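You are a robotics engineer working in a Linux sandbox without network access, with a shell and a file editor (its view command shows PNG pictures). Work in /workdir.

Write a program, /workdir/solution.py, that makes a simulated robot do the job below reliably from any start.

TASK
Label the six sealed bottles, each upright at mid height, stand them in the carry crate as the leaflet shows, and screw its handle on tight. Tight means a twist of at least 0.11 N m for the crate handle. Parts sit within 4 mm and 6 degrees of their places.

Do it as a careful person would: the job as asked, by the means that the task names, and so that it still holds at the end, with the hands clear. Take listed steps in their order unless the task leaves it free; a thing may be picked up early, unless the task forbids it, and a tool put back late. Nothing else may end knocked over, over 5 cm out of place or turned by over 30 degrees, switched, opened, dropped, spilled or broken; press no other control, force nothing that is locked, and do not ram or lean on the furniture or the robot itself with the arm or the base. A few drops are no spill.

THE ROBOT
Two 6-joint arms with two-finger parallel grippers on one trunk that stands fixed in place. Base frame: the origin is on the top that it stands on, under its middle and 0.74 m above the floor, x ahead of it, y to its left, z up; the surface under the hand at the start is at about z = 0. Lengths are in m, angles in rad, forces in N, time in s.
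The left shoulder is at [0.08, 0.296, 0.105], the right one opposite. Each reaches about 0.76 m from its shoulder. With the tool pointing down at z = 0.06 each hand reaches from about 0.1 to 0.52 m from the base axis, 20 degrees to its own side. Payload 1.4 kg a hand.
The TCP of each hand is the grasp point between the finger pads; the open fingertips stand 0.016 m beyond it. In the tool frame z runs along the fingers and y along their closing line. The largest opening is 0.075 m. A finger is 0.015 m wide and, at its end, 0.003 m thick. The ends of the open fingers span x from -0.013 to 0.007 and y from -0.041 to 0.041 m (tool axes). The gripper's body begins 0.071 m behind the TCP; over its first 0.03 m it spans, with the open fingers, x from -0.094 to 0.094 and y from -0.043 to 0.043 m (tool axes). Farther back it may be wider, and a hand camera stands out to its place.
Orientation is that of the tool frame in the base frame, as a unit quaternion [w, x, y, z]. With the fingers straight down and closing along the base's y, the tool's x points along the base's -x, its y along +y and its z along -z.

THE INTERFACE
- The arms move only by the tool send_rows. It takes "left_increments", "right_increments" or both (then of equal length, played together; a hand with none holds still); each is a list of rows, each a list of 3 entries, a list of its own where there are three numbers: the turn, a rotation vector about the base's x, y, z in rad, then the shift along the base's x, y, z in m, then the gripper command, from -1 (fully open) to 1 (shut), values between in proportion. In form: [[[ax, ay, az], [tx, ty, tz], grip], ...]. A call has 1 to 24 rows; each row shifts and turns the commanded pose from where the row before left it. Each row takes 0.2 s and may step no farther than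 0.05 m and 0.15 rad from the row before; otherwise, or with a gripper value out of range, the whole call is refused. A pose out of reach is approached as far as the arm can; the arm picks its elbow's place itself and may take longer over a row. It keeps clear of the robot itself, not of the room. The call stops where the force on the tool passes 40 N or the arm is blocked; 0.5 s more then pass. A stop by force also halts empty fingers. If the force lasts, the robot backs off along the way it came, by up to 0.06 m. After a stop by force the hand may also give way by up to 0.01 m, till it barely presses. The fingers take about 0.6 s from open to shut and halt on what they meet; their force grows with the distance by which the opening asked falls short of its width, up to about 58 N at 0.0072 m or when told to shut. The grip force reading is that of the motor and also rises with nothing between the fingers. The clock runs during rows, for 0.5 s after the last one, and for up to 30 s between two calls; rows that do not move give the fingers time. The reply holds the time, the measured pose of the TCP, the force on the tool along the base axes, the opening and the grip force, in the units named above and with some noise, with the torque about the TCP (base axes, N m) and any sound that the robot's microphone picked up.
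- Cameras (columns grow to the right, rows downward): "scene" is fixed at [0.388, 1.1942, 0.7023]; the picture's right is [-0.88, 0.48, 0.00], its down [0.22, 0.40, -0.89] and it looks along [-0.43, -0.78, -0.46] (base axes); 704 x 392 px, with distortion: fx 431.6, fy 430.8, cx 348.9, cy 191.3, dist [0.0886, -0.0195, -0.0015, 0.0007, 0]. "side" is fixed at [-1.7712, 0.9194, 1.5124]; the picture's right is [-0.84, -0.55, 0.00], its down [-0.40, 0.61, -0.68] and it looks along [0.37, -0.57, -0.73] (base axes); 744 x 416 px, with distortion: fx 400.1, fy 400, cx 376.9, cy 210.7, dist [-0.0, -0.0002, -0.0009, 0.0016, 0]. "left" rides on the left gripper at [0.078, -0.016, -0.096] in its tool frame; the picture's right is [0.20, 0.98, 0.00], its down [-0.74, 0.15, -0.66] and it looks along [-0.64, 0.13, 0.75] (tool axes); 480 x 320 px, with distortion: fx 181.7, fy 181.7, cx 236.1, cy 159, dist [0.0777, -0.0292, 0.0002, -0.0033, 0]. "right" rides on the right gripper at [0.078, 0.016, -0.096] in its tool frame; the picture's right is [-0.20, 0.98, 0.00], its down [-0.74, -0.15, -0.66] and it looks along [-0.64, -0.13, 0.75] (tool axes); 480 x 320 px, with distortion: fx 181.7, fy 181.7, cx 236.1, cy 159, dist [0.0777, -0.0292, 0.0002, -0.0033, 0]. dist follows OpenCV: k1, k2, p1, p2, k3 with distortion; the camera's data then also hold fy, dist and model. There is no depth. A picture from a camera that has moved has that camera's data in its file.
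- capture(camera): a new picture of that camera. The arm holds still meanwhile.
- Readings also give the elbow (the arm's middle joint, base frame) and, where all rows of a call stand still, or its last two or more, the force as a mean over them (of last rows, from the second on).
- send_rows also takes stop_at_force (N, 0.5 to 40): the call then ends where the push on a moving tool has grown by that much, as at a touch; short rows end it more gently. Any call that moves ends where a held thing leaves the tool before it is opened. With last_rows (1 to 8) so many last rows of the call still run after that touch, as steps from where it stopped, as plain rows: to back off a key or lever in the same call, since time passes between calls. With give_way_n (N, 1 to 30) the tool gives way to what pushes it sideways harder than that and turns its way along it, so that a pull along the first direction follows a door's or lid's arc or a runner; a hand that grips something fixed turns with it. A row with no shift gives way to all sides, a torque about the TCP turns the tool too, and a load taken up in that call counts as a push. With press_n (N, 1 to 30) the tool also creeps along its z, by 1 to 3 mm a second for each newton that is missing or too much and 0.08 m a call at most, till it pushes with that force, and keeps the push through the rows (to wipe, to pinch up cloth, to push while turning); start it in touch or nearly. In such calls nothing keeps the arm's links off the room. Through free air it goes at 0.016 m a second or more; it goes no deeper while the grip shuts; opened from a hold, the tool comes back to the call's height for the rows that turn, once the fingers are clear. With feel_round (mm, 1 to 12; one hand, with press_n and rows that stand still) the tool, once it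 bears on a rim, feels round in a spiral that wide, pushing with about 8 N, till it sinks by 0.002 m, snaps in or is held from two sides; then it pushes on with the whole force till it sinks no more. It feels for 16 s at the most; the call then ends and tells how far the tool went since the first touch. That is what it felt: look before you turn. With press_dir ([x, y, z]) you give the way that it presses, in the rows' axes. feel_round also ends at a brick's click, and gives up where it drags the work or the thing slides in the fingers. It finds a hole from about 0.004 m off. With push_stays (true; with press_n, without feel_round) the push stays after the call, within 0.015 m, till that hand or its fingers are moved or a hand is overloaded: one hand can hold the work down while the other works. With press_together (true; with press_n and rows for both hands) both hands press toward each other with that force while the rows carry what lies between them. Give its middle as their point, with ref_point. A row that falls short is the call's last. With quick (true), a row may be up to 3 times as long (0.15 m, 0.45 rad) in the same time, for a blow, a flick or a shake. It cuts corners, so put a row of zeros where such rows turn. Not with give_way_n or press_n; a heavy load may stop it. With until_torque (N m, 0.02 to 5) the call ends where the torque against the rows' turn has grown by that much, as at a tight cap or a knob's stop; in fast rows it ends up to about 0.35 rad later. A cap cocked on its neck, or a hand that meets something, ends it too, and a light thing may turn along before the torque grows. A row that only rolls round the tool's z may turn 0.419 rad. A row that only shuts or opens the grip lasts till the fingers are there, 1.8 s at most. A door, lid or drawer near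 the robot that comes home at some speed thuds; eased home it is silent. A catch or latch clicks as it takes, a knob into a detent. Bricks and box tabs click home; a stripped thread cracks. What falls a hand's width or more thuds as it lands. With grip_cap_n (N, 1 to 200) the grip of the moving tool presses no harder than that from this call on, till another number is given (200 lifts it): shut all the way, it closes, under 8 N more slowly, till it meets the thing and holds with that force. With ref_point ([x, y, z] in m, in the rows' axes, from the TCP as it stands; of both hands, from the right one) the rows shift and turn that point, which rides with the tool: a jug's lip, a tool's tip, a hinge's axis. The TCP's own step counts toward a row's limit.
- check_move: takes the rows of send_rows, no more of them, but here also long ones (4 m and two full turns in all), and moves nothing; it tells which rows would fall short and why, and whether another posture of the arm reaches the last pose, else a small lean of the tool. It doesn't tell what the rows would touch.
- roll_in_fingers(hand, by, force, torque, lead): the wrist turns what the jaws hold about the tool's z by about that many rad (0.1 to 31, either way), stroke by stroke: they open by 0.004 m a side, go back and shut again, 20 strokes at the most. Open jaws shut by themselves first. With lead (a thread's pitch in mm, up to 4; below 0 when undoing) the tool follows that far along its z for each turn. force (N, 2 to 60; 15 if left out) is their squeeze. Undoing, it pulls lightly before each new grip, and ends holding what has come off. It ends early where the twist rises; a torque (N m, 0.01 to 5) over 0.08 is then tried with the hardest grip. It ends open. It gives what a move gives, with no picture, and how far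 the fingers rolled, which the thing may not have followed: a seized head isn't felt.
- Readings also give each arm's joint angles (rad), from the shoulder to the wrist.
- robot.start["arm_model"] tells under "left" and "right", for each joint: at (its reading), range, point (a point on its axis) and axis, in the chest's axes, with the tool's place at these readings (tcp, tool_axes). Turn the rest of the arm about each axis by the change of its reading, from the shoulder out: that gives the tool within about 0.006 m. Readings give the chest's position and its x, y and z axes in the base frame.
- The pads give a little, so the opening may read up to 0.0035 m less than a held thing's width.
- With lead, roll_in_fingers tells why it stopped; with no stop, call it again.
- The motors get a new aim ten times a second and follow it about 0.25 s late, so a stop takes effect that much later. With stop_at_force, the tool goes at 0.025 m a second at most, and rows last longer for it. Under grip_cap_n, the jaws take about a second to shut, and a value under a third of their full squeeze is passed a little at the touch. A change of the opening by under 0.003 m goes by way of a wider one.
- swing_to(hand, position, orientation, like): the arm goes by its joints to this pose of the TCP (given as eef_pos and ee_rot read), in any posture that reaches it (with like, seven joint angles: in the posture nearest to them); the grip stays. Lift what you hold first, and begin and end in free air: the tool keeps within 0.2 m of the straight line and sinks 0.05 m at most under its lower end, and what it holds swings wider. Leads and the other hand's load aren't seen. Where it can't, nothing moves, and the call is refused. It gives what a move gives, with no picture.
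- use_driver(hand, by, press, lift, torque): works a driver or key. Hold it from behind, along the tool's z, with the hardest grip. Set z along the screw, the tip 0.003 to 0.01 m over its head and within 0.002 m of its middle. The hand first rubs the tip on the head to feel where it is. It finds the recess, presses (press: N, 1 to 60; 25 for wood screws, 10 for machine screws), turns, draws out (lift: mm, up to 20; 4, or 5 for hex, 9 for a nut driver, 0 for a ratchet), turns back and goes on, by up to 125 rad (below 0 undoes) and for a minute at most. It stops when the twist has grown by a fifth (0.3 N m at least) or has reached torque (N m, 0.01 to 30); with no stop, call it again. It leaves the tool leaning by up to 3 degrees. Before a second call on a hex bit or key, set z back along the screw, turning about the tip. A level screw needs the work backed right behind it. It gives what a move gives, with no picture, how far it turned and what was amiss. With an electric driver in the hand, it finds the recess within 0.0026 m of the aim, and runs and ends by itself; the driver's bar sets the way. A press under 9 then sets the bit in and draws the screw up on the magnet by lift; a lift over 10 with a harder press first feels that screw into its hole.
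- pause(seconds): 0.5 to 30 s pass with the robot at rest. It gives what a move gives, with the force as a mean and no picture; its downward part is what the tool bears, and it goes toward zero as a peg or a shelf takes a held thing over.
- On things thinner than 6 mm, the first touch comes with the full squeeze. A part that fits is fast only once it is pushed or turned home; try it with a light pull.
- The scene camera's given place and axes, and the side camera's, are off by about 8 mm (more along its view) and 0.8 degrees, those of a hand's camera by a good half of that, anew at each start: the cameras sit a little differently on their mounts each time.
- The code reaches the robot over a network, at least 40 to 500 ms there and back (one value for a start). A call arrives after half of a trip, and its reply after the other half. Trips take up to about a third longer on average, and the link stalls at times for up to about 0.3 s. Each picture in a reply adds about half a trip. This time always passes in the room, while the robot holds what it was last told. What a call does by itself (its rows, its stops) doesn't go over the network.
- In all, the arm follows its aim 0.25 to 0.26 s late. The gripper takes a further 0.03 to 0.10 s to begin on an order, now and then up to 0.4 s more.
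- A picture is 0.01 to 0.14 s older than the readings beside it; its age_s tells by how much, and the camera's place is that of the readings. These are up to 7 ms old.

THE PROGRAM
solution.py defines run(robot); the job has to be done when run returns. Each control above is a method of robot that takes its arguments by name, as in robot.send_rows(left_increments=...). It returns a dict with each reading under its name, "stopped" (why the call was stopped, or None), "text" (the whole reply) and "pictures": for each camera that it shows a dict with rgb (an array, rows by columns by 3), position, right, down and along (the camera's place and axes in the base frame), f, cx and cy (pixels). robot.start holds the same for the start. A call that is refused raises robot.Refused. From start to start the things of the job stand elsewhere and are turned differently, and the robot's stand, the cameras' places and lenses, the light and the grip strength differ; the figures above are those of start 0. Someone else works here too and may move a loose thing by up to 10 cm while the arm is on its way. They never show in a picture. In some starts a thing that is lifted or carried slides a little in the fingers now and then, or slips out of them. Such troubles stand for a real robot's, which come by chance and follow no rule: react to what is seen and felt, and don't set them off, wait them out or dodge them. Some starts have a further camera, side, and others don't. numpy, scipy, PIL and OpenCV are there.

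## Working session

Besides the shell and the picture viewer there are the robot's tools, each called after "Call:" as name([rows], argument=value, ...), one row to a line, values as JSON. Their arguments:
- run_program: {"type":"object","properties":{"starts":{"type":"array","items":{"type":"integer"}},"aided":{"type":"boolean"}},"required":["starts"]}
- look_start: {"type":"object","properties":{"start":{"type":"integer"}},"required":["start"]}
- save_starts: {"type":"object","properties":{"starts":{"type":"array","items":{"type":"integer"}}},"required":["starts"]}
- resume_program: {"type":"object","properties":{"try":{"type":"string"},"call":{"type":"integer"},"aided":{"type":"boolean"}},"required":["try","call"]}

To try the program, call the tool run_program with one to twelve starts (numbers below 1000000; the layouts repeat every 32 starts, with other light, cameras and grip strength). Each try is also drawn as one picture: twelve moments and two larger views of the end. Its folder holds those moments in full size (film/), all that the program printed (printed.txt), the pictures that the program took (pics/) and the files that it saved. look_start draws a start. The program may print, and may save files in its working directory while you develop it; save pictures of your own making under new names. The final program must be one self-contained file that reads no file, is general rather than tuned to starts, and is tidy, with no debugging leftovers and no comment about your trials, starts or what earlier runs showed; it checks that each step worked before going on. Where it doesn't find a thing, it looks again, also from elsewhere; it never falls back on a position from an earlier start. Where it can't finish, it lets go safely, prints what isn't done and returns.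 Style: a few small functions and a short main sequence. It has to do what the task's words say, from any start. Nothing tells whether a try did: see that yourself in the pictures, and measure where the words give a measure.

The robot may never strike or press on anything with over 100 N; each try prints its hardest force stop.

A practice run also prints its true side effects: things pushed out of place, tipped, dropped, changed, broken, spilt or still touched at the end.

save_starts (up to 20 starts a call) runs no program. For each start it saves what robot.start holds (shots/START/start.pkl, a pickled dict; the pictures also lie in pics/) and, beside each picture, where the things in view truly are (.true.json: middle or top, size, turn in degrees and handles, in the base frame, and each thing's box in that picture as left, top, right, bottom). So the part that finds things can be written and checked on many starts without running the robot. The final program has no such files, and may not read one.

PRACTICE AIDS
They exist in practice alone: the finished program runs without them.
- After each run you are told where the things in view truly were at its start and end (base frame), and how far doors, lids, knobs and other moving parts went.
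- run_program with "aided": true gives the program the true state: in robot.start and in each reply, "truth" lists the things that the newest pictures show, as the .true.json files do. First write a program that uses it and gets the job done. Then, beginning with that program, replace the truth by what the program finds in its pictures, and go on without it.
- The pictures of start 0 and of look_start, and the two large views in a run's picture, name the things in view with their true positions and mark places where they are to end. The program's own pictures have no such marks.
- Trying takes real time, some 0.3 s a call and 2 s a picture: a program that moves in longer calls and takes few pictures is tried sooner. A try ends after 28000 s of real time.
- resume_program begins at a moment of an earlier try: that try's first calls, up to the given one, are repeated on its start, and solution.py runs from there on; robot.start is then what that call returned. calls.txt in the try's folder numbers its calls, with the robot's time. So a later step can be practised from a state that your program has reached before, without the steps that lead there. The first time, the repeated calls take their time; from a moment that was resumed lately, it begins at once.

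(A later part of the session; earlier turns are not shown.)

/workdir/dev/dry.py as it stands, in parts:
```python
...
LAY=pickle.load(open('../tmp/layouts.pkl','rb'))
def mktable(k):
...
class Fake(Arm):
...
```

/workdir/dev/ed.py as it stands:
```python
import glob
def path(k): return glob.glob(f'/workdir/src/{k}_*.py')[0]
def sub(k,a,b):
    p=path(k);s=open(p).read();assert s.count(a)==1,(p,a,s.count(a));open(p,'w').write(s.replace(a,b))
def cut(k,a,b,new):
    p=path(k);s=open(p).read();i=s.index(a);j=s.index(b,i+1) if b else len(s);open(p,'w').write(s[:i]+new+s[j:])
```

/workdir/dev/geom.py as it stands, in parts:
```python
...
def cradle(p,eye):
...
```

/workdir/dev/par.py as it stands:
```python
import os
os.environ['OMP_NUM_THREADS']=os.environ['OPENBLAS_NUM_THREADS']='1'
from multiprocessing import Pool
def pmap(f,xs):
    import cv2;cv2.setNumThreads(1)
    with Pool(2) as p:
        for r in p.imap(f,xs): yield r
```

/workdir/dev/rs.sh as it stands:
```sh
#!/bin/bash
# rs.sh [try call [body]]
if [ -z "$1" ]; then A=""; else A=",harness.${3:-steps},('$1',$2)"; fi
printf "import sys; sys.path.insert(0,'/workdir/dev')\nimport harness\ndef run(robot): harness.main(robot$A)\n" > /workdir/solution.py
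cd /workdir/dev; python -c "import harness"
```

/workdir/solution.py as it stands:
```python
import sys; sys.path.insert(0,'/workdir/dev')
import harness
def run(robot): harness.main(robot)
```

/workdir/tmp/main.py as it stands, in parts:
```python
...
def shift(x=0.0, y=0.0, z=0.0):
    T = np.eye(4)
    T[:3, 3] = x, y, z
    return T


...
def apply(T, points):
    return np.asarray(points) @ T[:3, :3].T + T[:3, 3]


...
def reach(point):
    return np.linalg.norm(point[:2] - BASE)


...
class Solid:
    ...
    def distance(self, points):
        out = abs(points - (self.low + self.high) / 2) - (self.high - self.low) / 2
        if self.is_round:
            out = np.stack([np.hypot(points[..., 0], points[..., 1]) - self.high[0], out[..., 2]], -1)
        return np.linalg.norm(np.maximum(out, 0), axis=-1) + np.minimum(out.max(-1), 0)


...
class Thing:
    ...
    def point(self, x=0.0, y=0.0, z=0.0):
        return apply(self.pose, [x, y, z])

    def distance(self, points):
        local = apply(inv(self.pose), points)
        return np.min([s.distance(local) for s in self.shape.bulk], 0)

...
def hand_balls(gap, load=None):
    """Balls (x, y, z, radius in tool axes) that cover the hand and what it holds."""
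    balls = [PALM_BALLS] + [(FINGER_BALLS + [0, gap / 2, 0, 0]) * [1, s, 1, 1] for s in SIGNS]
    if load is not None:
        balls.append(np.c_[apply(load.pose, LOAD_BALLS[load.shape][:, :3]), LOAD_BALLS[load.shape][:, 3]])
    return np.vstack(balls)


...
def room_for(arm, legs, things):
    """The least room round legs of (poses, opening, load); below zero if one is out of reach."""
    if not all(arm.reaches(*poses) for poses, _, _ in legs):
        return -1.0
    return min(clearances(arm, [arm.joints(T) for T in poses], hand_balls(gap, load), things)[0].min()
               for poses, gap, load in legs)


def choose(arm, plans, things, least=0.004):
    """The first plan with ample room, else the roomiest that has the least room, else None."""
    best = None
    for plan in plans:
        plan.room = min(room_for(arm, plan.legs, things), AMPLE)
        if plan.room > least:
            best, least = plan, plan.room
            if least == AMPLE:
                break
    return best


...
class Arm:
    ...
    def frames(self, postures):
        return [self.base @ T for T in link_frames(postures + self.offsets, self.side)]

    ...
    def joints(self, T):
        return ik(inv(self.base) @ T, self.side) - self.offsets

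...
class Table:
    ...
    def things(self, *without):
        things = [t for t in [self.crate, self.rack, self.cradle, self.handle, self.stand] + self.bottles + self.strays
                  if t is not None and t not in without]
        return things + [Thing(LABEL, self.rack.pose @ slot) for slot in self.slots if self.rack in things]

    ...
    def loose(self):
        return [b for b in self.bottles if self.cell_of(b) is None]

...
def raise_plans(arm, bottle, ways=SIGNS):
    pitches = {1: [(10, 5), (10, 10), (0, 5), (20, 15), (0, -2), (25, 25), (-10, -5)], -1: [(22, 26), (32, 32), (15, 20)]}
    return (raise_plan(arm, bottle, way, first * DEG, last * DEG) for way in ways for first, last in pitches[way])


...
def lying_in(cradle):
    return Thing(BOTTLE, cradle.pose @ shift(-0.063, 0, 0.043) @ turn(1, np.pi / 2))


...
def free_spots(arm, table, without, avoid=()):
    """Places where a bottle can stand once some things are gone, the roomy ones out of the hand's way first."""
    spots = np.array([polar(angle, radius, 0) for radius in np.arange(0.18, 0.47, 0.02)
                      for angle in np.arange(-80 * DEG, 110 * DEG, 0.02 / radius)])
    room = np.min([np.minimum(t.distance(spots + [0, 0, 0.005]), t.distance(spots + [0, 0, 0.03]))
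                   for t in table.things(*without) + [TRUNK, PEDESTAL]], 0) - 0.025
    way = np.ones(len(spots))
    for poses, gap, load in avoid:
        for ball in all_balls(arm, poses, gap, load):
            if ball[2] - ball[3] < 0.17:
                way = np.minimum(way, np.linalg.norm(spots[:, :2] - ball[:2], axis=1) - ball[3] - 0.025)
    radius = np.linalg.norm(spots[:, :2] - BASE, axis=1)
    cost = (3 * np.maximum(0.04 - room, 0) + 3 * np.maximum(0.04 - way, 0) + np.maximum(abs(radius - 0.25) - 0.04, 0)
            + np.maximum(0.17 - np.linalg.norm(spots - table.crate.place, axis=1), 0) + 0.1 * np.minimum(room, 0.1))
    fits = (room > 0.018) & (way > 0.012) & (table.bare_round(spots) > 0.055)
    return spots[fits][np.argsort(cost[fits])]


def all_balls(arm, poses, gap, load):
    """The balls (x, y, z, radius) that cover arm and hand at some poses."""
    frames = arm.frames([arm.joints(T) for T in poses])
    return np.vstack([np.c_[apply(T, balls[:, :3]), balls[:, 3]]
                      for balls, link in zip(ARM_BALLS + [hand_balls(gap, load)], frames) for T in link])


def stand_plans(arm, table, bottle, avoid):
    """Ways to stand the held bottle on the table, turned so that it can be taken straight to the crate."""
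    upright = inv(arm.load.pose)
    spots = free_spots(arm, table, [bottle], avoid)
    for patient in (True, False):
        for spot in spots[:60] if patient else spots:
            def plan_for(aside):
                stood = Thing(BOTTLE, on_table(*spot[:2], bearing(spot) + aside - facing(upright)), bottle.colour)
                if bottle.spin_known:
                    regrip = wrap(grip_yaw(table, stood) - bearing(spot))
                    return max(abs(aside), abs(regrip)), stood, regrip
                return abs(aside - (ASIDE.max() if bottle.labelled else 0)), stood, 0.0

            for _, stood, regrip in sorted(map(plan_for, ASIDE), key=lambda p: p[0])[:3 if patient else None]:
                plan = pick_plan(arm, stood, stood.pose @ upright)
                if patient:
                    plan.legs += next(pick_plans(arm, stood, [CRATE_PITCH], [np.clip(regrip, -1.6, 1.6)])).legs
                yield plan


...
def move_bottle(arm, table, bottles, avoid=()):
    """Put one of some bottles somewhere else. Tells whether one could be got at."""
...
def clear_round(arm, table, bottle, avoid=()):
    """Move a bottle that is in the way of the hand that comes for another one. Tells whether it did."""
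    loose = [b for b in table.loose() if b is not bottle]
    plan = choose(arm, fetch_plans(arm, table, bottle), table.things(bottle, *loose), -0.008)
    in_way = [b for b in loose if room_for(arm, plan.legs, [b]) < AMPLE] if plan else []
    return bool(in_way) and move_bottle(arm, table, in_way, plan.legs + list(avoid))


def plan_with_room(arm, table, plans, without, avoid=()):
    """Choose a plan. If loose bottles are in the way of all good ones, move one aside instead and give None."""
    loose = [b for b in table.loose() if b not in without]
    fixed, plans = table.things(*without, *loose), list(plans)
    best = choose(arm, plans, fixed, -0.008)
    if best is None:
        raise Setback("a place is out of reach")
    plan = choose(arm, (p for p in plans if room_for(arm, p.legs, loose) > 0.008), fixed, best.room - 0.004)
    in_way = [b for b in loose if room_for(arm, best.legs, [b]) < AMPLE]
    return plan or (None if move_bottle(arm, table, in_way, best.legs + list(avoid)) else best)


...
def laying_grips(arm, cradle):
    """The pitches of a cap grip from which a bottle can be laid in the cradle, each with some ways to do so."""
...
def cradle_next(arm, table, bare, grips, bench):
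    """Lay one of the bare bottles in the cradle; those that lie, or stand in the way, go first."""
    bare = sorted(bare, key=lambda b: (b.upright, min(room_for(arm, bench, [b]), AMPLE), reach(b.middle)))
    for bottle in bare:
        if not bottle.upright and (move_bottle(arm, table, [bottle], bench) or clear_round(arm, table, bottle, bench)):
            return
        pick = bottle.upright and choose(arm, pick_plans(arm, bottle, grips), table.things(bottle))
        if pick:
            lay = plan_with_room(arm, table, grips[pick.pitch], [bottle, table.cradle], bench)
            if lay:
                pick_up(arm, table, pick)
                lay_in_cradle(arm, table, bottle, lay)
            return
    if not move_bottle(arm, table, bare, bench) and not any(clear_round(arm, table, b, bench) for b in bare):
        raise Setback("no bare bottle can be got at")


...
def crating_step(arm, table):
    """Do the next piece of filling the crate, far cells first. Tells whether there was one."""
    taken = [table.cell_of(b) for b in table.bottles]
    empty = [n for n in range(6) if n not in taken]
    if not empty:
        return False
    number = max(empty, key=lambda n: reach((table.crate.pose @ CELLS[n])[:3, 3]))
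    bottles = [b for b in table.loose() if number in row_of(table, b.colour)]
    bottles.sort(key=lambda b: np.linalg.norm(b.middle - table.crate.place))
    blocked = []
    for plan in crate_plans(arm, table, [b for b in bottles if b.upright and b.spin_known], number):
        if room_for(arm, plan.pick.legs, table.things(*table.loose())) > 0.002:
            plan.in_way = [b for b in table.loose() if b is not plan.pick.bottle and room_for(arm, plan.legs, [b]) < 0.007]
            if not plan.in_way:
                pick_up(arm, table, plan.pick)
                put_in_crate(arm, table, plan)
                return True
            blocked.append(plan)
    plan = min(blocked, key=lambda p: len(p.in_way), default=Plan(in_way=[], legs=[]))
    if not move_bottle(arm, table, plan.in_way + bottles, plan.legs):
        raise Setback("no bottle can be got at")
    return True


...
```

```bash
cd /workdir/dev; cat > /tmp/e1.py <<'E'
from ed import *
cut('g','def all_balls(','def stand_plans','')
sub('e','''def choose(arm, plans''','''def swept(arm, legs):
    """The balls (x, y, z, radius) that cover arm and hand along legs."""
    return np.vstack([np.zeros((0, 4))] + [
        np.c_[apply(T, balls[:, :3]), balls[:, 3]] for poses, gap, load in legs
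        for balls, link in zip(ARM_BALLS + [hand_balls(gap, load)], arm.frames([arm.joints(P) for P in poses])) for T in link])


def in_way(arm, legs, things, room=AMPLE):
    """Those of some things that leave less than some room round legs, the worst first."""
    balls = swept(arm, legs)
    left = {thing: (thing.distance(balls[:, :3]) - balls[:, 3]).min() for thing in things}
    return sorted((thing for thing in things if left[thing] < room), key=left.get)


def choose(arm, plans''')
sub('g','''    for poses, gap, load in avoid:
        for ball in all_balls(arm, poses, gap, load):
            if ball[2] - ball[3] < 0.17:
                way = np.minimum(way, np.linalg.norm(spots[:, :2] - ball[:2], axis=1) - ball[3] - 0.025)
''','''    for ball in swept(arm, avoid):
        if ball[2] - ball[3] < 0.17:
            way = np.minimum(way, np.linalg.norm(spots[:, :2] - ball[:2], axis=1) - ball[3] - 0.025)
''')
sub('g','''    in_way = [b for b in loose if room_for(arm, plan.legs, [b]) < AMPLE] if plan else []
    return bool(in_way) and move_bottle(arm, table, in_way, plan.legs + list(avoid))''','''    return plan is not None and move_bottle(arm, table, in_way(arm, plan.legs, loose), plan.legs + list(avoid))''')
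sub('g','''if room_for(arm, p.legs, loose) > 0.008), fixed, best.room - 0.004)
    in_way = [b for b in loose if room_for(arm, best.legs, [b]) < AMPLE]
    return plan or (None if move_bottle(arm, table, in_way, best.legs + list(avoid)) else best)''','''if not in_way(arm, p.legs, loose, 0.008)), fixed, best.room - 0.004)
    return plan or (None if move_bottle(arm, table, in_way(arm, best.legs, loose), best.legs + list(avoid)) else best)''')
sub('j','''    bare = sorted(bare, key=lambda b: (b.upright, min(room_for(arm, bench, [b]), AMPLE), reach(b.middle)))
''','''    first = in_way(arm, bench, bare)
    bare = sorted(bare, key=lambda b: (b.upright, (first + [b]).index(b), reach(b.middle)))
''')
sub('k','plan.in_way = [b for b in table.loose() if b is not plan.pick.bottle and room_for(arm, plan.legs, [b]) < 0.007]','plan.in_way = in_way(arm, plan.legs, [b for b in table.loose() if b is not plan.pick.bottle], 0.007)')
E
PYTHONPATH=. python /tmp/e1.py; time STRAY=up P1=1 python dry.py 2 23; time python dry.py; bash rs.sh
```

```text
 2 *pLipdrdsoipLS ok 8s
23 *pLirdsoipdpdpdspLS ok 14s
 0 ******CCCCCCgHtttttttt ok 7s
 2 ******CCCCCCHtttttttt ok 6s
 3 *****pd*CCCCCCHtttttttt ok 6s
 4 ******CCCCCCHtttttttt ok 6s
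 5 ******CCCCCCgHtttttttt ok 6s
 6 ******CCCCCCgHtttttttt ok 6s
 7 ******CCCCCCHtttttttt ok 6s
 8 KSrd*****CCCCCCHtttttttt ok 6s
 9 ******CCCCCCgHtttttttt ok 6s
10 ******CCCCCCHtttttttt ok 6s
11 ******CCCCCCHtttttttt ok 8s
12 ******CCCCCCHtttttttt ok 6s
13 ******CCCCCCHtttttttt ok 6s
14 ******CCCCCCHtttttttt ok 7s
15 ******CCCCCCHtttttttt ok 7s
16 ******CCCCCCHtttttttt ok 5s
17 ******CCCCCCgHtttttttt ok 6s
18 ******CCCCCCHtttttttt ok 6s
19 pdpdKSrd*****CCCCCCHtttttttt ok 8s
20 ******CCCCCCHtttttttt ok 6s
21 ******CCCCCCHtttttttt ok 5s
22 ******CCCCCCHtttttttt ok 6s
23 ******CCCCCCgHtttttttt ok 7s
24 *****pd*CCCCCCHtttttttt ok 7s
25 ******CCCCCCHtttttttt ok 6s
26 ******CCCCCCHtttttttt ok 6s
27 ******CCCCCCHtttttttt ok 5s
28 ******CCCCCCHtttttttt ok 5s
29 ******CCCCCCHtttttttt ok 7s
30 rd******CCCCCCHtttttttt ok 8s
31 KSrdrd****pd*CCCCCCHtttttttt ok 17s
real	0m14.586s
user	0m21.913s
sys	0m0.058s

real	1m49.799s
user	3m23.595s
sys	0m0.096s
```

Call:
run_program(starts=[400032,700040,800047,900051,400055,400063], aided=true)

```text
start 400032: the program ran to its end; ended at 315 s after 155 calls; force stops 0; side effects: none; picture: runs/043_start400032/film.png
truly, at the start (base frame, m): carry crate middle [0.377, 0.058, 0.031], turned -92.0 degrees; sealed bottle middle [0.188, 0.19, 0.079], turned -57.0 degrees; sealed bottle middle [0.275, 0.202, 0.079], turned 50.0 degrees; sticky label middle [0.186, -0.143, 0.042], turned -173.0 degrees; sealed bottle middle [0.456, 0.264, 0.079], turned 102.0 degrees; sticky label middle [0.193, -0.198, 0.042], turned -173.0 degrees; sealed bottle middle [0.009, 0.148, 0.079], turned 95.0 degrees; sticky label middle [0.245, -0.081, 0.042], turned -173.0 degrees; sealed bottle middle [0.284, 0.363, 0.079],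 turned 7.0 degrees; sticky label middle [0.252, -0.135, 0.042], turned -173.0 degrees; sealed bottle middle [0.46, 0.366, 0.079], turned 98.0 degrees; sticky label middle [0.258, -0.19, 0.042], turned -173.0 degrees; crate handle middle [0.394, -0.15, 0.088], turned -59.0 degrees; funnel lid middle [0.386, -0.363, 0.013], turned -90.0 degrees; funnel lid middle [0.298, -0.363, 0.013], turned -90.0 degrees; filling funnel middle [0.386, -0.453, 0.041], turned -90.0 degrees
truly, at the end (base frame, m): 
85 setback: something is in the way
137 setback: something is in the way
142 setback: something is in the way
153 setback: out of reach
Enough('setbacks') call 153 run:2334>attempt:2306>b_letgo:74

start 700040: the program ran to its end; ended at 1877 s after 876 calls; force stops 0; side effects: none; picture: runs/043_start700040/film.png
truly, at the start (base frame, m): carry crate middle [0.41, 0.215, 0.031], turned -84.0 degrees; sealed bottle middle [0.182, 0.406, 0.079], turned -147.0 degrees; sticky label middle [0.291, 0.046, 0.042], turned 158.0 degrees; sealed bottle middle [0.269, 0.375, 0.079], turned -101.0 degrees; sticky label middle [0.271, -0.005, 0.042], turned 158.0 degrees; sealed bottle middle [0.437, 0.408, 0.079], turned -89.0 degrees; sticky label middle [0.251, -0.056, 0.042], turned 158.0 degrees; sealed bottle middle [0.048, 0.538, 0.025], turned 1.0 degrees; sticky label middle [0.353, 0.022, 0.042], turned 158.0 degrees; sealed bottle middle [0.339, 0.449, 0.079], turned -97.0 degrees; sticky label middle [0.332, -0.029, 0.042], turned 158.0 degrees; sealed bottle middle [0.503, 0.543, 0.079], turned 31.0 degrees; sticky label middle [0.312, -0.08, 0.042], turned 158.0 degrees; crate handle middle [0.447, 0.014, 0.088], turned -98.0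 degrees; filling funnel middle [0.348, -0.253, 0.041], turned -90.0 degrees; filling funnel middle [0.436, -0.253, 0.041], turned -90.0 degrees
truly, at the end (base frame, m): carry crate middle [0.41, 0.215, 0.031], turned -85.0 degrees; sealed bottle middle [0.378, 0.21, 0.083], turned 177.0 degrees; sticky label middle [0.468, 0.219, 0.078], turned 94.0 degrees; sealed bottle middle [0.372, 0.267, 0.083], turned -106.0 degrees; sticky label middle [0.356, 0.21, 0.078], turned -87.0 degrees; sealed bottle middle [0.382, 0.156, 0.083], turned -96.0 degrees; sticky label middle [0.351, 0.265, 0.08], turned -84.0 degrees; sealed bottle middle [0.446, 0.217, 0.083], turned 92.0 degrees; sticky label middle [0.462, 0.274, 0.079], turned 96.0 degrees; sealed bottle middle [0.441, 0.272, 0.083], turned 70.0 degrees; sticky label middle [0.361, 0.156, 0.079], turned -87.0 degrees; sealed bottle middle [0.45, 0.161, 0.083], turned 20.0 degrees; sticky label middle [0.367, 0.561, 0.004], turned 60.0 degrees; crate handle middle [0.41, 0.215, 0.126], turned -103.0 degrees; spacer middle [0.223, -0.325, 0.025], turned -90.0 degrees; stand base middle [0.318, -0.465, 0.111], turned -90.0 degrees
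160 setback: a thing is not where it was
409 setback: forced drop
459 setback: the grip missed
507 setback: the grip missed
876 done
ran to the end at call 876 t 1877.1

start 800047: the program ran to its end; ended at 1936 s after 753 calls; force stops 0; side effects: none; picture: runs/043_start800047/film.png
truly, at the start (base frame, m): carry crate middle [0.359, 0.206, 0.031], turned -162.0 degrees; sealed bottle middle [0.182, 0.423, 0.079], turned 53.0 degrees; sticky label middle [0.119, 0.114, 0.042], turned 166.0 degrees; sealed bottle middle [0.307, 0.37, 0.079], turned -11.0 degrees; sticky label middle [0.106, 0.061, 0.042], turned 166.0 degrees; sealed bottle middle [0.383, 0.444, 0.079], turned -96.0 degrees; sticky label middle [0.092, 0.008, 0.042], turned 166.0 degrees; sealed bottle middle [0.189, 0.595, 0.079], turned -55.0 degrees; sticky label middle [0.183, 0.099, 0.042], turned 166.0 degrees; sealed bottle middle [0.277, 0.485, 0.079], turned 110.0 degrees; sticky label middle [0.17, 0.045, 0.042], turned 166.0 degrees; sealed bottle middle [0.396, 0.581, 0.079], turned 176.0 degrees; sticky label middle [0.157, -0.008, 0.042], turned 166.0 degrees; crate handle middle [0.42, 0.062, 0.088], turned -88.0 degrees; filling funnel middle [0.386, -0.253, 0.041], turned -90.0 degrees; filling funnel middle [0.298, -0.253, 0.041], turned -90.0 degrees
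truly, at the end (base frame, m): carry crate middle [0.36, 0.206, 0.031], turned -162.0 degrees; sealed bottle middle [0.298, 0.223, 0.083], turned -58.0 degrees; sticky label middle [0.291, 0.244, 0.08], turned -160.0 degrees; sealed bottle middle [0.405, 0.255, 0.083], turned -86.0 degrees; sticky label middle [0.432, 0.169, 0.08], turned 19.0 degrees; sealed bottle middle [0.351, 0.238, 0.083], turned 178.0 degrees; sticky label middle [0.379, 0.152, 0.074], turned 19.0 degrees; sealed bottle middle [0.319, 0.156, 0.083], turned -5.0 degrees; sticky label middle [0.398, 0.276, 0.08], turned -162.0 degrees; sealed bottle middle [0.426, 0.189, 0.083], turned 176.0 degrees; sticky label middle [0.325, 0.135, 0.079], turned 17.0 degrees; sealed bottle middle [0.373, 0.173, 0.083], turned -101.0 degrees; sticky label middle [0.344, 0.258, 0.08], turned -159.0 degrees; crate handle middle [0.36, 0.206, 0.126], turned -165.0 degrees; stand base middle [0.268, -0.465, 0.111], turned -90.0 degrees; spacer middle [0.173, -0.325, 0.025], turned -90.0 degrees
370 setback: forced drop
753 done
ran to the end at call 753 t 1936.1

start 900051: the program ran to its end; ended at 716 s after 400 calls; force stops 0; side effects: none; picture: runs/043_start900051/film.png
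truly, at the start (base frame, m): carry crate middle [0.378, 0.127, 0.031], turned -98.0 degrees; sealed bottle middle [0.254, 0.268, 0.025], turned 2.0 degrees; sticky label middle [0.14, -0.029, 0.042], turned -163.0 degrees; sealed bottle middle [0.316, 0.271, 0.079], turned 151.0 degrees; sticky label middle [0.156, -0.082, 0.042], turned -163.0 degrees; sealed bottle middle [0.407, 0.318, 0.079], turned -162.0 degrees; sticky label middle [0.172, -0.134, 0.042], turned -163.0 degrees; sealed bottle middle [0.169, 0.443, 0.079], turned -161.0 degrees; sticky label middle [0.203, -0.01, 0.042], turned -163.0 degrees; sealed bottle middle [0.281, 0.371, 0.079], turned -33.0 degrees; sticky label middle [0.219, -0.062, 0.042], turned -163.0 degrees; sealed bottle middle [0.385, 0.413, 0.079], turned 133.0 degrees; sticky label middle [0.235, -0.115, 0.042], turned -163.0 degrees; crate handle middle [0.4, -0.022, 0.088], turned -101.0 degrees; filling funnel middle [0.386, -0.353, 0.041], turned -90.0 degrees; funnel lid middle [0.386, -0.263, 0.013], turned -90.0 degrees
truly, at the end (base frame, m): carry crate middle [0.378, 0.127, 0.031], turned -98.0 degrees; sealed bottle middle [0.274, 0.271, 0.079], turned 120.0 degrees; sticky label middle [0.136, 0.484, 0.075], turned -112.0 degrees; sealed bottle middle [0.201, 0.126, 0.043], turned 180.0 degrees; sticky label middle [0.253, 0.404, 0.075], turned -150.0 degrees; sealed bottle middle [0.407, 0.318, 0.079], turned -162.0 degrees; sticky label middle [0.172, -0.134, 0.042], turned -163.0 degrees; sealed bottle middle [0.156, 0.475, 0.079], turned 133.0 degrees; sticky label middle [0.254, 0.265, 0.077], turned -73.0 degrees; sealed bottle middle [0.264, 0.385, 0.079], turned -102.0 degrees; sticky label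 middle [0.245, 0.006, 0.01], turned -44.0 degrees; sealed bottle middle [0.385, 0.413, 0.079], turned 133.0 degrees; sticky label middle [0.235, -0.115, 0.042], turned -163.0 degrees; crate handle middle [0.4, -0.022, 0.088], turned -101.0 degrees; label rack middle [0.188, -0.072, 0.023], turned -73.0 degrees; handle stand middle [0.4, -0.022, 0.02], turned -101.0 degrees
104 setback: stopped in row 10 (left hand): the held thing left the tool; the commanded pose is now the measured one
312 setback: stopped in row 15 (left hand): the held thing left the tool; the commanded pose is now the measured one
355 setback: a place is out of reach
398 setback: a place is out of reach
Enough('setbacks') call 398 run:2334>attempt:2306>b_letgo:74

start 400055: the program ran to its end; ended at 904 s after 454 calls; force stops 1, the hardest at 40 N; side effects: six bottle is still touched; picture: runs/043_start400055/film.png
truly, at the start (base frame, m): carry crate middle [0.345, -0.018, 0.031], turned 179.0 degrees; sealed bottle middle [0.089, 0.111, 0.079], turned 18.0 degrees; sticky label middle [0.232, -0.139, 0.042], turned -175.0 degrees; sealed bottle middle [0.183, 0.194, 0.079], turned 40.0 degrees; sealed bottle middle [0.368, 0.169, 0.079], turned 37.0 degrees; sticky label middle [0.242, -0.249, 0.042], turned -175.0 degrees; sealed bottle middle [0.27, 0.2, 0.079], turned -9.0 degrees; sticky label middle [0.298, -0.133, 0.042], turned -175.0 degrees; sealed bottle middle [0.281, 0.354, 0.079], turned 134.0 degrees; sticky label middle [0.303, -0.188, 0.042], turned -175.0 degrees; sealed bottle middle [0.409, 0.251, 0.079], turned 179.0 degrees; sticky label middle [0.308, -0.243, 0.042], turned -175.0 degrees; crate handle middle [0.398, -0.169,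 0.088], turned -98.0 degrees; funnel lid middle [0.386, -0.363, 0.013], turned -90.0 degrees; funnel lid middle [0.298, -0.363, 0.013], turned -90.0 degrees; handle stand middle [0.398, -0.169, 0.02], turned -98.0 degrees
truly, at the end (base frame, m): carry crate middle [0.345, -0.018, 0.031], turned 179.0 degrees; sealed bottle middle [0.259, 0.276, 0.079], turned 175.0 degrees; sticky label middle [0.33, 0.268, 0.077], turned -45.0 degrees; sealed bottle middle [0.345, 0.283, 0.079], turned 137.0 degrees; sticky label middle [0.244, 0.37, 0.079], turned -92.0 degrees; sealed bottle middle [0.388, 0.362, 0.079], turned 72.0 degrees; sticky label middle [0.242, -0.249, 0.042], turned -175.0 degrees; sealed bottle middle [0.464, 0.327, 0.08], turned 48.0 degrees; sticky label middle [0.247, 0.259, 0.08], turned -32.0 degrees; sealed bottle middle [0.266, 0.369, 0.079], turned 125.0 degrees; sticky label middle [0.105, 0.068, 0.004], turned 96.0 degrees; sealed bottle middle [0.409, 0.251, 0.079], turned 179.0 degrees; sticky label middle [0.308, -0.243, 0.042], turned -175.0 degrees; crate handle middle [0.398, -0.169, 0.088], turned -98.0 degrees; filling funnel middle [0.21, -0.453, 0.041], turned -90.0 degrees; filling funnel middle [0.298, -0.453, 0.041], turned -90.0 degrees
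262 setback: the label is not on the bottle
317 setback: the grip missed
382 setback: out of reach
452 setback: stopped in row 3 (left hand): the force on the tool passed its limit at 40 N (the readings are from after the stop); the commanded pose is now the measured one
Enough('setbacks') call 452 run:2334>attempt:2306>b_letgo:74

start 400063: the program ran to its end; ended at 1655 s after 732 calls; force stops 0; side effects: none; picture: runs/043_start400063/film.png
truly, at the start (base frame, m): carry crate middle [0.312, 0.175, 0.031], turned 0.0 degrees; sealed bottle middle [0.111, 0.415, 0.079], turned -2.0 degrees; sticky label middle [0.124, 0.006, 0.042], turned -153.0 degrees; sealed bottle middle [0.23, 0.352, 0.025], turned 2.0 degrees; sticky label middle [0.149, -0.042, 0.042], turned -153.0 degrees; sealed bottle middle [0.336, 0.487, 0.025], turned -22.0 degrees; sticky label middle [0.175, -0.091, 0.042], turned -153.0 degrees; sealed bottle middle [0.065, 0.491, 0.079], turned 143.0 degrees; sticky label middle [0.183, 0.037, 0.042], turned -153.0 degrees; sealed bottle middle [0.279, 0.513, 0.079], turned 21.0 degrees; sticky label middle [0.208, -0.012, 0.042], turned -153.0 degrees; sealed bottle middle [0.408, 0.454, 0.079], turned -154.0 degrees; sticky label middle [0.233, -0.061, 0.042], turned -153.0 degrees; crate handle middle [0.329, -0.03, 0.088], turned -91.0 degrees; filling funnel middle [0.336, -0.303, 0.041], turned -90.0 degrees; funnel lid middle [0.336, -0.213, 0.013], turned -90.0 degrees
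truly, at the end (base frame, m): carry crate middle [0.312, 0.173, 0.031], turned -1.0 degrees; sealed bottle middle [0.37, 0.204, 0.083], turned -177.0 degrees; sticky label middle [0.372, 0.226, 0.08], turned 173.0 degrees; sealed bottle middle [0.258, 0.207, 0.083], turned -53.0 degrees; sticky label middle [0.316, 0.228, 0.08], turned 174.0 degrees; sealed bottle middle [0.314, 0.206, 0.083], turned -175.0 degrees; sticky label middle [0.31, 0.115, 0.081], turned -8.0 degrees; sealed bottle middle [0.255, 0.138, 0.083], turned 157.0 degrees; sticky label middle [0.259, 0.229, 0.08], turned 177.0 degrees; sealed bottle middle [0.368, 0.135, 0.083], turned 81.0 degrees; sticky label middle [0.255, 0.117, 0.081], turned -2.0 degrees; sealed bottle middle [0.312, 0.137, 0.083], turned -85.0 degrees; sticky label middle [0.367, 0.114, 0.081], turned -3.0 degrees; crate handle middle [0.312, 0.173, 0.126], turned -30.0 degrees; filling funnel middle [0.248, -0.303, 0.041], turned -90.0 degrees; filling funnel middle [0.16, -0.303, 0.041], turned -90.0 degrees
732 done
ran to the end at call 732 t 1654.5
```

```bash
cd /workdir
cp -r src src_bak_043; cut -c1-190 runs/043_start400032/log.txt | sed -n '18,200p' | grep -v "share\|views 19"
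```

```text
   slots 6 strays [] False
[42 t60] pick_up
   44 fit bottle views 1 move [ 3.5 -2.4  1.6] rot [ 0.   0.2 -0. ] hits 0.51 err [ 2.9 -5.2] z 79.0 tilt 0 yaw -0.0/-57.0
   45 settle [ 0.4  0.7 -0.5] [-0.1  0.1  0.1] pitch 30
   48 gap 31.9 > 31.9
[48 t87] lay_in_cradle r 0.17 az -41
   50 load [-1.  -0.7 -2.2] [ 0.3 -1.1 -0. ] err [ 0.5 -3.1] z 127.0 tilt 24 yaw -45.0/-105.0
   50 fit cradle views 1 move [-2.   1.3  0.1] rot [-0.   0.  -0.1] hits 0.49 err [-3. -2.] z 18.0 tilt 0 yaw -89.4/-90.0
   52 settle [-0.  -0.9 -0.5] [ 0.1  0.3 -0.3] pitch 5
[57 t112] take_label
   59 fit label views 1 move [-3.1  3.3  4.8] rot [-0.2  0.2  0.1] hits 0.48 
   61 settle [-0.4 -0.6 -0.5] [ 0.   0.1 -0.2] pitch 5
   66 gap 36.8 > 36.8
[66 t130] set_label r 0.31 az -63
   68 load [ 0.4 -0.1 -0.2] [ 0.  -0.6 -0. ] err [ 0.1 -2.2] z 105.0 tilt 0 yaw -179.1/-179.0
   68 fit bottle views 1 move [  2.5 -14.8   0.1] rot [-0.1  0.  -1.8] hits 0.45 err [-0.3 -3.3] z 43.0 tilt 88 yaw -91.2/-124.0
   70 settle [ 0.1 -0.3  0.2] [-0.1  0.1 -0. ] pitch 4
[74 t146] press_label r 0.32 az -64
   76 fit bottle views 1 move [-2.8 -1.1  0.5] rot [ 0.2 -0.   0.9] hits 0.48 err [-3.1 -4.4] z 43.0 tilt 88 yaw 89.7/-117.0
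   78 settle [0.5 0.1 0.8] [ 0.  -0.   0.2] pitch 5
   82 fit bottle views 1 move [ 0.3 -0.3  0.6] rot [ 0.1 -0.   0.2] hits 0.47 err [-2.9 -4.7] z 43.0 tilt 88 yaw 90.0/-127.0
   82 label 74.7 true height 75.5 spin err 3.9 radial 21.0
   pressed [([0.203, 0.019, 0.064], 2, 179.0)]
[82 t164] raise_up
   84 fit bottle views 1 move [ 1.4 -5.1 -0.7] rot [0.1 0.  1.7] hits 0.38 err [-1.4 -9.7] z 43.0 tilt 88 yaw -0.0/-127.0
   85 PRINT setback: something is in the way
[85 t171] let_go
[87 t175] survey
   offsets [-0.   0.1  0.2  1.4  1.3 -0.6] mount [ 1.7 -0.2 -0.6]
   126 label None 
   slots 4 strays [] False
[126 t229] pick_up
   128 fit bottle views 1 move [ 2.8 -2.5  1.2] rot [ 0.1  0.1 -0. ] hits 0.53 
   131 settle [-0.7 -0.9  1.3] [-0.2  0.3  0.2] pitch 30
   134 gap 31.4 > 31.4
[134 t268] lay_in_cradle r 0.17 az -108
   136 load [ 4.  -0.9 -7.4] [ 0.4 -1.2 -0. ] 
   136 fit cradle views 1 move [-1.4  0.8  0. ] rot [-0.  -0.  -0.1] hits 0.49 
   137 PRINT setback: something is in the way
[137 t276] let_go
[138 t279] put_back
   140 load [-13.8  -0.    2.8] [ 0.1 -8.1 -0. ] 
   142 PRINT setback: something is in the way
[142 t288] let_go
[143 t291] put_back
   145 load [2.4 0.3 2.8] [-0.2 -2.6  0. ] 
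   149 settle [ -4.1 -15.6   3.9] [-3.9  1.  -0.1] pitch 18
[152 t312] survey
   153 STOP out of reach 
   153 PRINT setback: out of reach
```

```bash
cd /workdir; cat dev/ov.py | head -30; SC=1.3 PYTHONPATH=$PYTHONPATH:dev python dev/show.py 43 400032 59 68 82 84; cat dev/rd.py
```

```text
"""ov.py run s:call ... : fitted edges (red) over the picture; SC scale, CR crop"""
from show import *
ims=[];sc=float(os.environ.get('SC',1.3));cr=eval(os.environ.get('CR','None'))
for a in sys.argv[2:]:
    s,call=a.split(':');call=int(call);C,F,st=fits(int(sys.argv[1]),s);f=[x for n,x in F if n==call]
    if f:
        shape,pose,move,parts,others,tool,cam=f[0];v=mkview(C[call],tool,cam);O=[harness.Thing(s,p) for s,p in others];parts=parts or [(shape,np.eye(4))]
        E=[carried(move@pose,model_edges(v,parts,move@pose,O))[::2]]
        if os.environ.get('LD'): E=[carried(others[-1][1],model_edges(v,[(others[-1][0],np.eye(4))],others[-1][1],[]))]
        im=overlay(v,E,sc,cr,cols=((255,0,0),))
    else: im=overlay(View(C[call]['pic'],.07),[],sc,cr)
    ims.append(txt(im,a))
sheet(ims,int(os.environ.get('N',2)),'/workdir/tmp/a.png')
from dv import *
import sys
d=rundir(int(sys.argv[1]),None if sys.argv[2]=='-' else sys.argv[2]);L=pickle.load(open(d+'/rec.pkl','rb'));base=pickle.load(open(d+'/states.pkl','rb'))[2]
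for k in range(int(sys.argv[3]),int(sys.argv[4])+1):
    n,kw,r=L[k-base]
    if n=='capture': print(k,n);continue
    print(k,n[:4],len(kw.get('left_increments',[])),{a:b for a,b in kw.items() if 'incre' not in a},'t%.1f'%r['clock'],np.round(1000*np.array(r['left_eef_pos']),1),'F',r['left_ft_force'],'M',r['left_moment'],'gap %.1f'%(1000*r['left_finger_gap']),r['left_gripper_force'],r['stopped'] or '',[l for l in r['text'].split('\n') if 'sound' in l or 'hear' in l])
```

View /workdir/tmp/a.png

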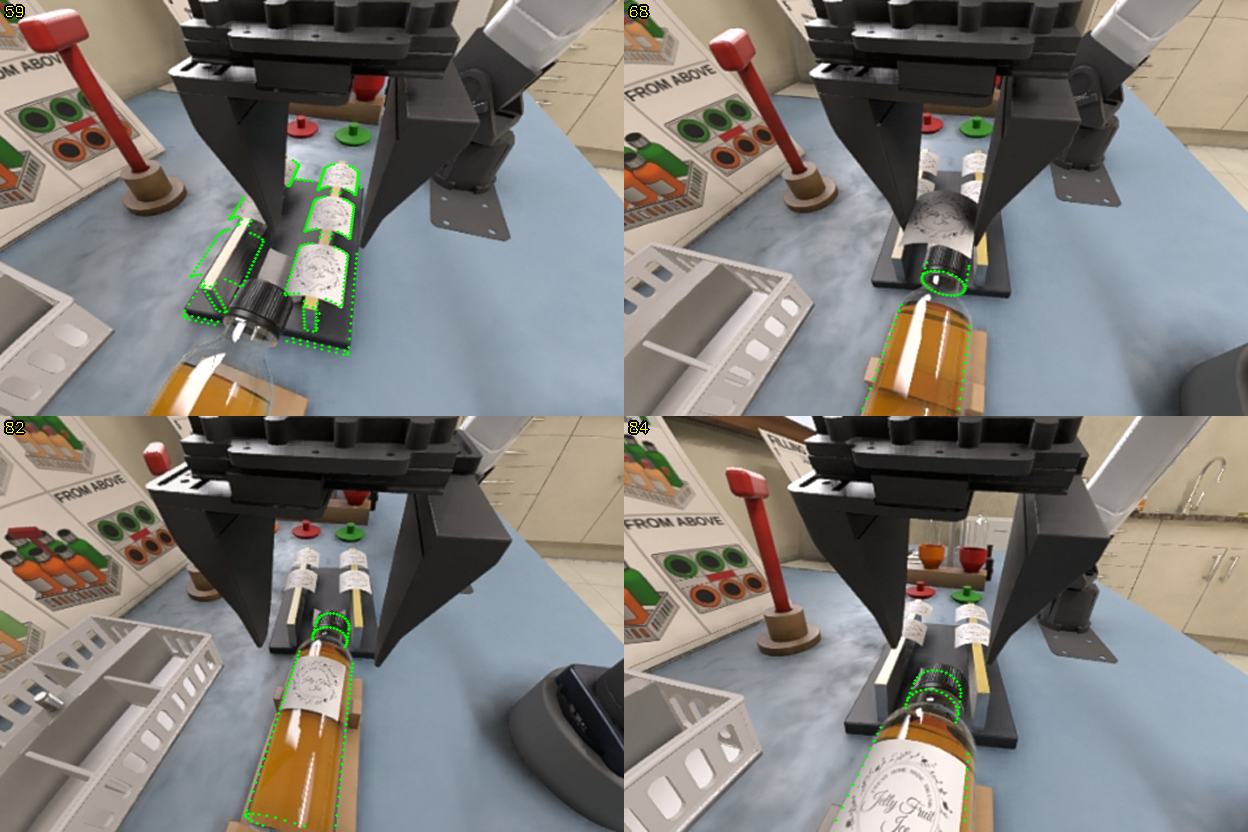

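```bash
cd /workdir/dev; cat > /tmp/l5.py <<'E'
import dry
from dry import *
def one(k):
    t=mktable(k);arm=Fake(t);fixed=t.things(t.cradle,*t.bottles);out=[]
    P=t.cradle.pose
    for dx in (0,-.015,-.03):
        t.cradle.pose=P@shift(dx);ly=lying_in(t.cradle);g=laying_grips(arm,t.cradle)
        lay=choose(arm,sum(g.values(),[]),fixed,-1);ra=choose(arm,raise_plans(arm,ly),fixed,-1);r1=choose(arm,raise_plans(arm,ly,[1]),fixed,-1)
        cap=min(x.distance(ly.point(z=.15))-.017 for x in fixed)
        out.append('lay %3d raise %3d %3d cap %3d'%(1000*lay.room,1000*ra.room,1000*r1.room,1000*cap))
        if min(lay.room,r1.room)>=AMPLE: break
    return '%2d '%k+' | '.join(out)
for r in pmap(one,sorted(LAY)):
    if '|' in r: print(r)
E
PYTHONPATH=$PYTHONPATH:. python /tmp/l5.py; cd ..; grep -h "fit cradle views 1 " runs/043_start800047/log.txt runs/043_start400063/log.txt | cut -c1-150
```

```text
 0 lay   6 raise   3   3 cap   8 | lay  14 raise  14  14 cap  23
 7 lay  10 raise   8   8 cap  24 | lay  14 raise  14  14 cap  33
12 lay  13 raise  14  14 cap  10 | lay  14 raise  14  14 cap  25
29 lay  -4 raise  -1  -1 cap   0 | lay   9 raise  10  10 cap  13 | lay  14 raise  14  14 cap  26
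   51 fit cradle views 1 move [ 0.9 -0.2  0.1] rot [-0. -0. -0.] hits 0.65 err [ 2.  -0.5] z 18.0 tilt 0 yaw -89.7/-90.0
   109 fit cradle views 1 move [-0.4 -0.4  0. ] rot [-0.   0.  -0.3] hits 0.63 err [ 1.7 -0.9] z 18.0 tilt 0 yaw -90.0/-90.0
   168 fit cradle views 1 move [0.4 0.6 0. ] rot [-0.  -0.   0.4] hits 0.60 err [ 2.1 -0.3] z 18.0 tilt 0 yaw -89.6/-90.0
   227 fit cradle views 1 move [-0.1 -0.2  0.1] rot [-0.1  0.  -0.4] hits 0.61 err [ 1.  -0.5] z 18.0 tilt 0 yaw -89.9/-90.0
   287 fit cradle views 1 move [ 0.3 -0.8  0.1] rot [-0.  -0.  -0.5] hits 0.60 err [ 1.3 -1.3] z 18.0 tilt 0 yaw -90.4/-91.0
   347 fit cradle views 1 move [0.4 1.3 0.1] rot [-0.1  0.   0. ] hits 0.63 err [ 1.7 -0. ] z 18.0 tilt 0 yaw -90.4/-91.0
   51 fit cradle views 1 move [ 0.2  2.6 -0. ] rot [-0.   0.   0.3] hits 0.49 err [ 1.3 -1.7] z 18.0 tilt 0 yaw -88.9/-90.0
   125 fit cradle views 1 move [-1.  -5.3  0.1] rot [-0.  -0.  -0.1] hits 0.37 err [ 0.2 -7. ] z 18.0 tilt 0 yaw -89.0/-90.0
   185 fit cradle views 1 move [ 2.7 -0.9  0. ] rot [-0.  -0.  -0.5] hits 0.60 err [ 3.9 -6.9] z 18.0 tilt 0 yaw -89.5/-90.0
   248 fit cradle views 1 move [-0.   0.4  0. ] rot [-0.   0.  -0.2] hits 0.62 err [ 3.9 -6.5] z 18.0 tilt 0 yaw -89.6/-91.0
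   311 fit cradle views 1 move [-0.3  0.6  0.4] rot [-0.1  0.  -0.3] hits 0.60 err [ 3.7 -5.9] z 18.0 tilt 0 yaw -89.9/-91.0
   372 fit cradle views 1 move [0.  0.4 0.5] rot [-0.1  0.  -0.2] hits 0.63 err [ 3.7 -5.5] z 18.0 tilt 0 yaw -90.1/-91.0
```

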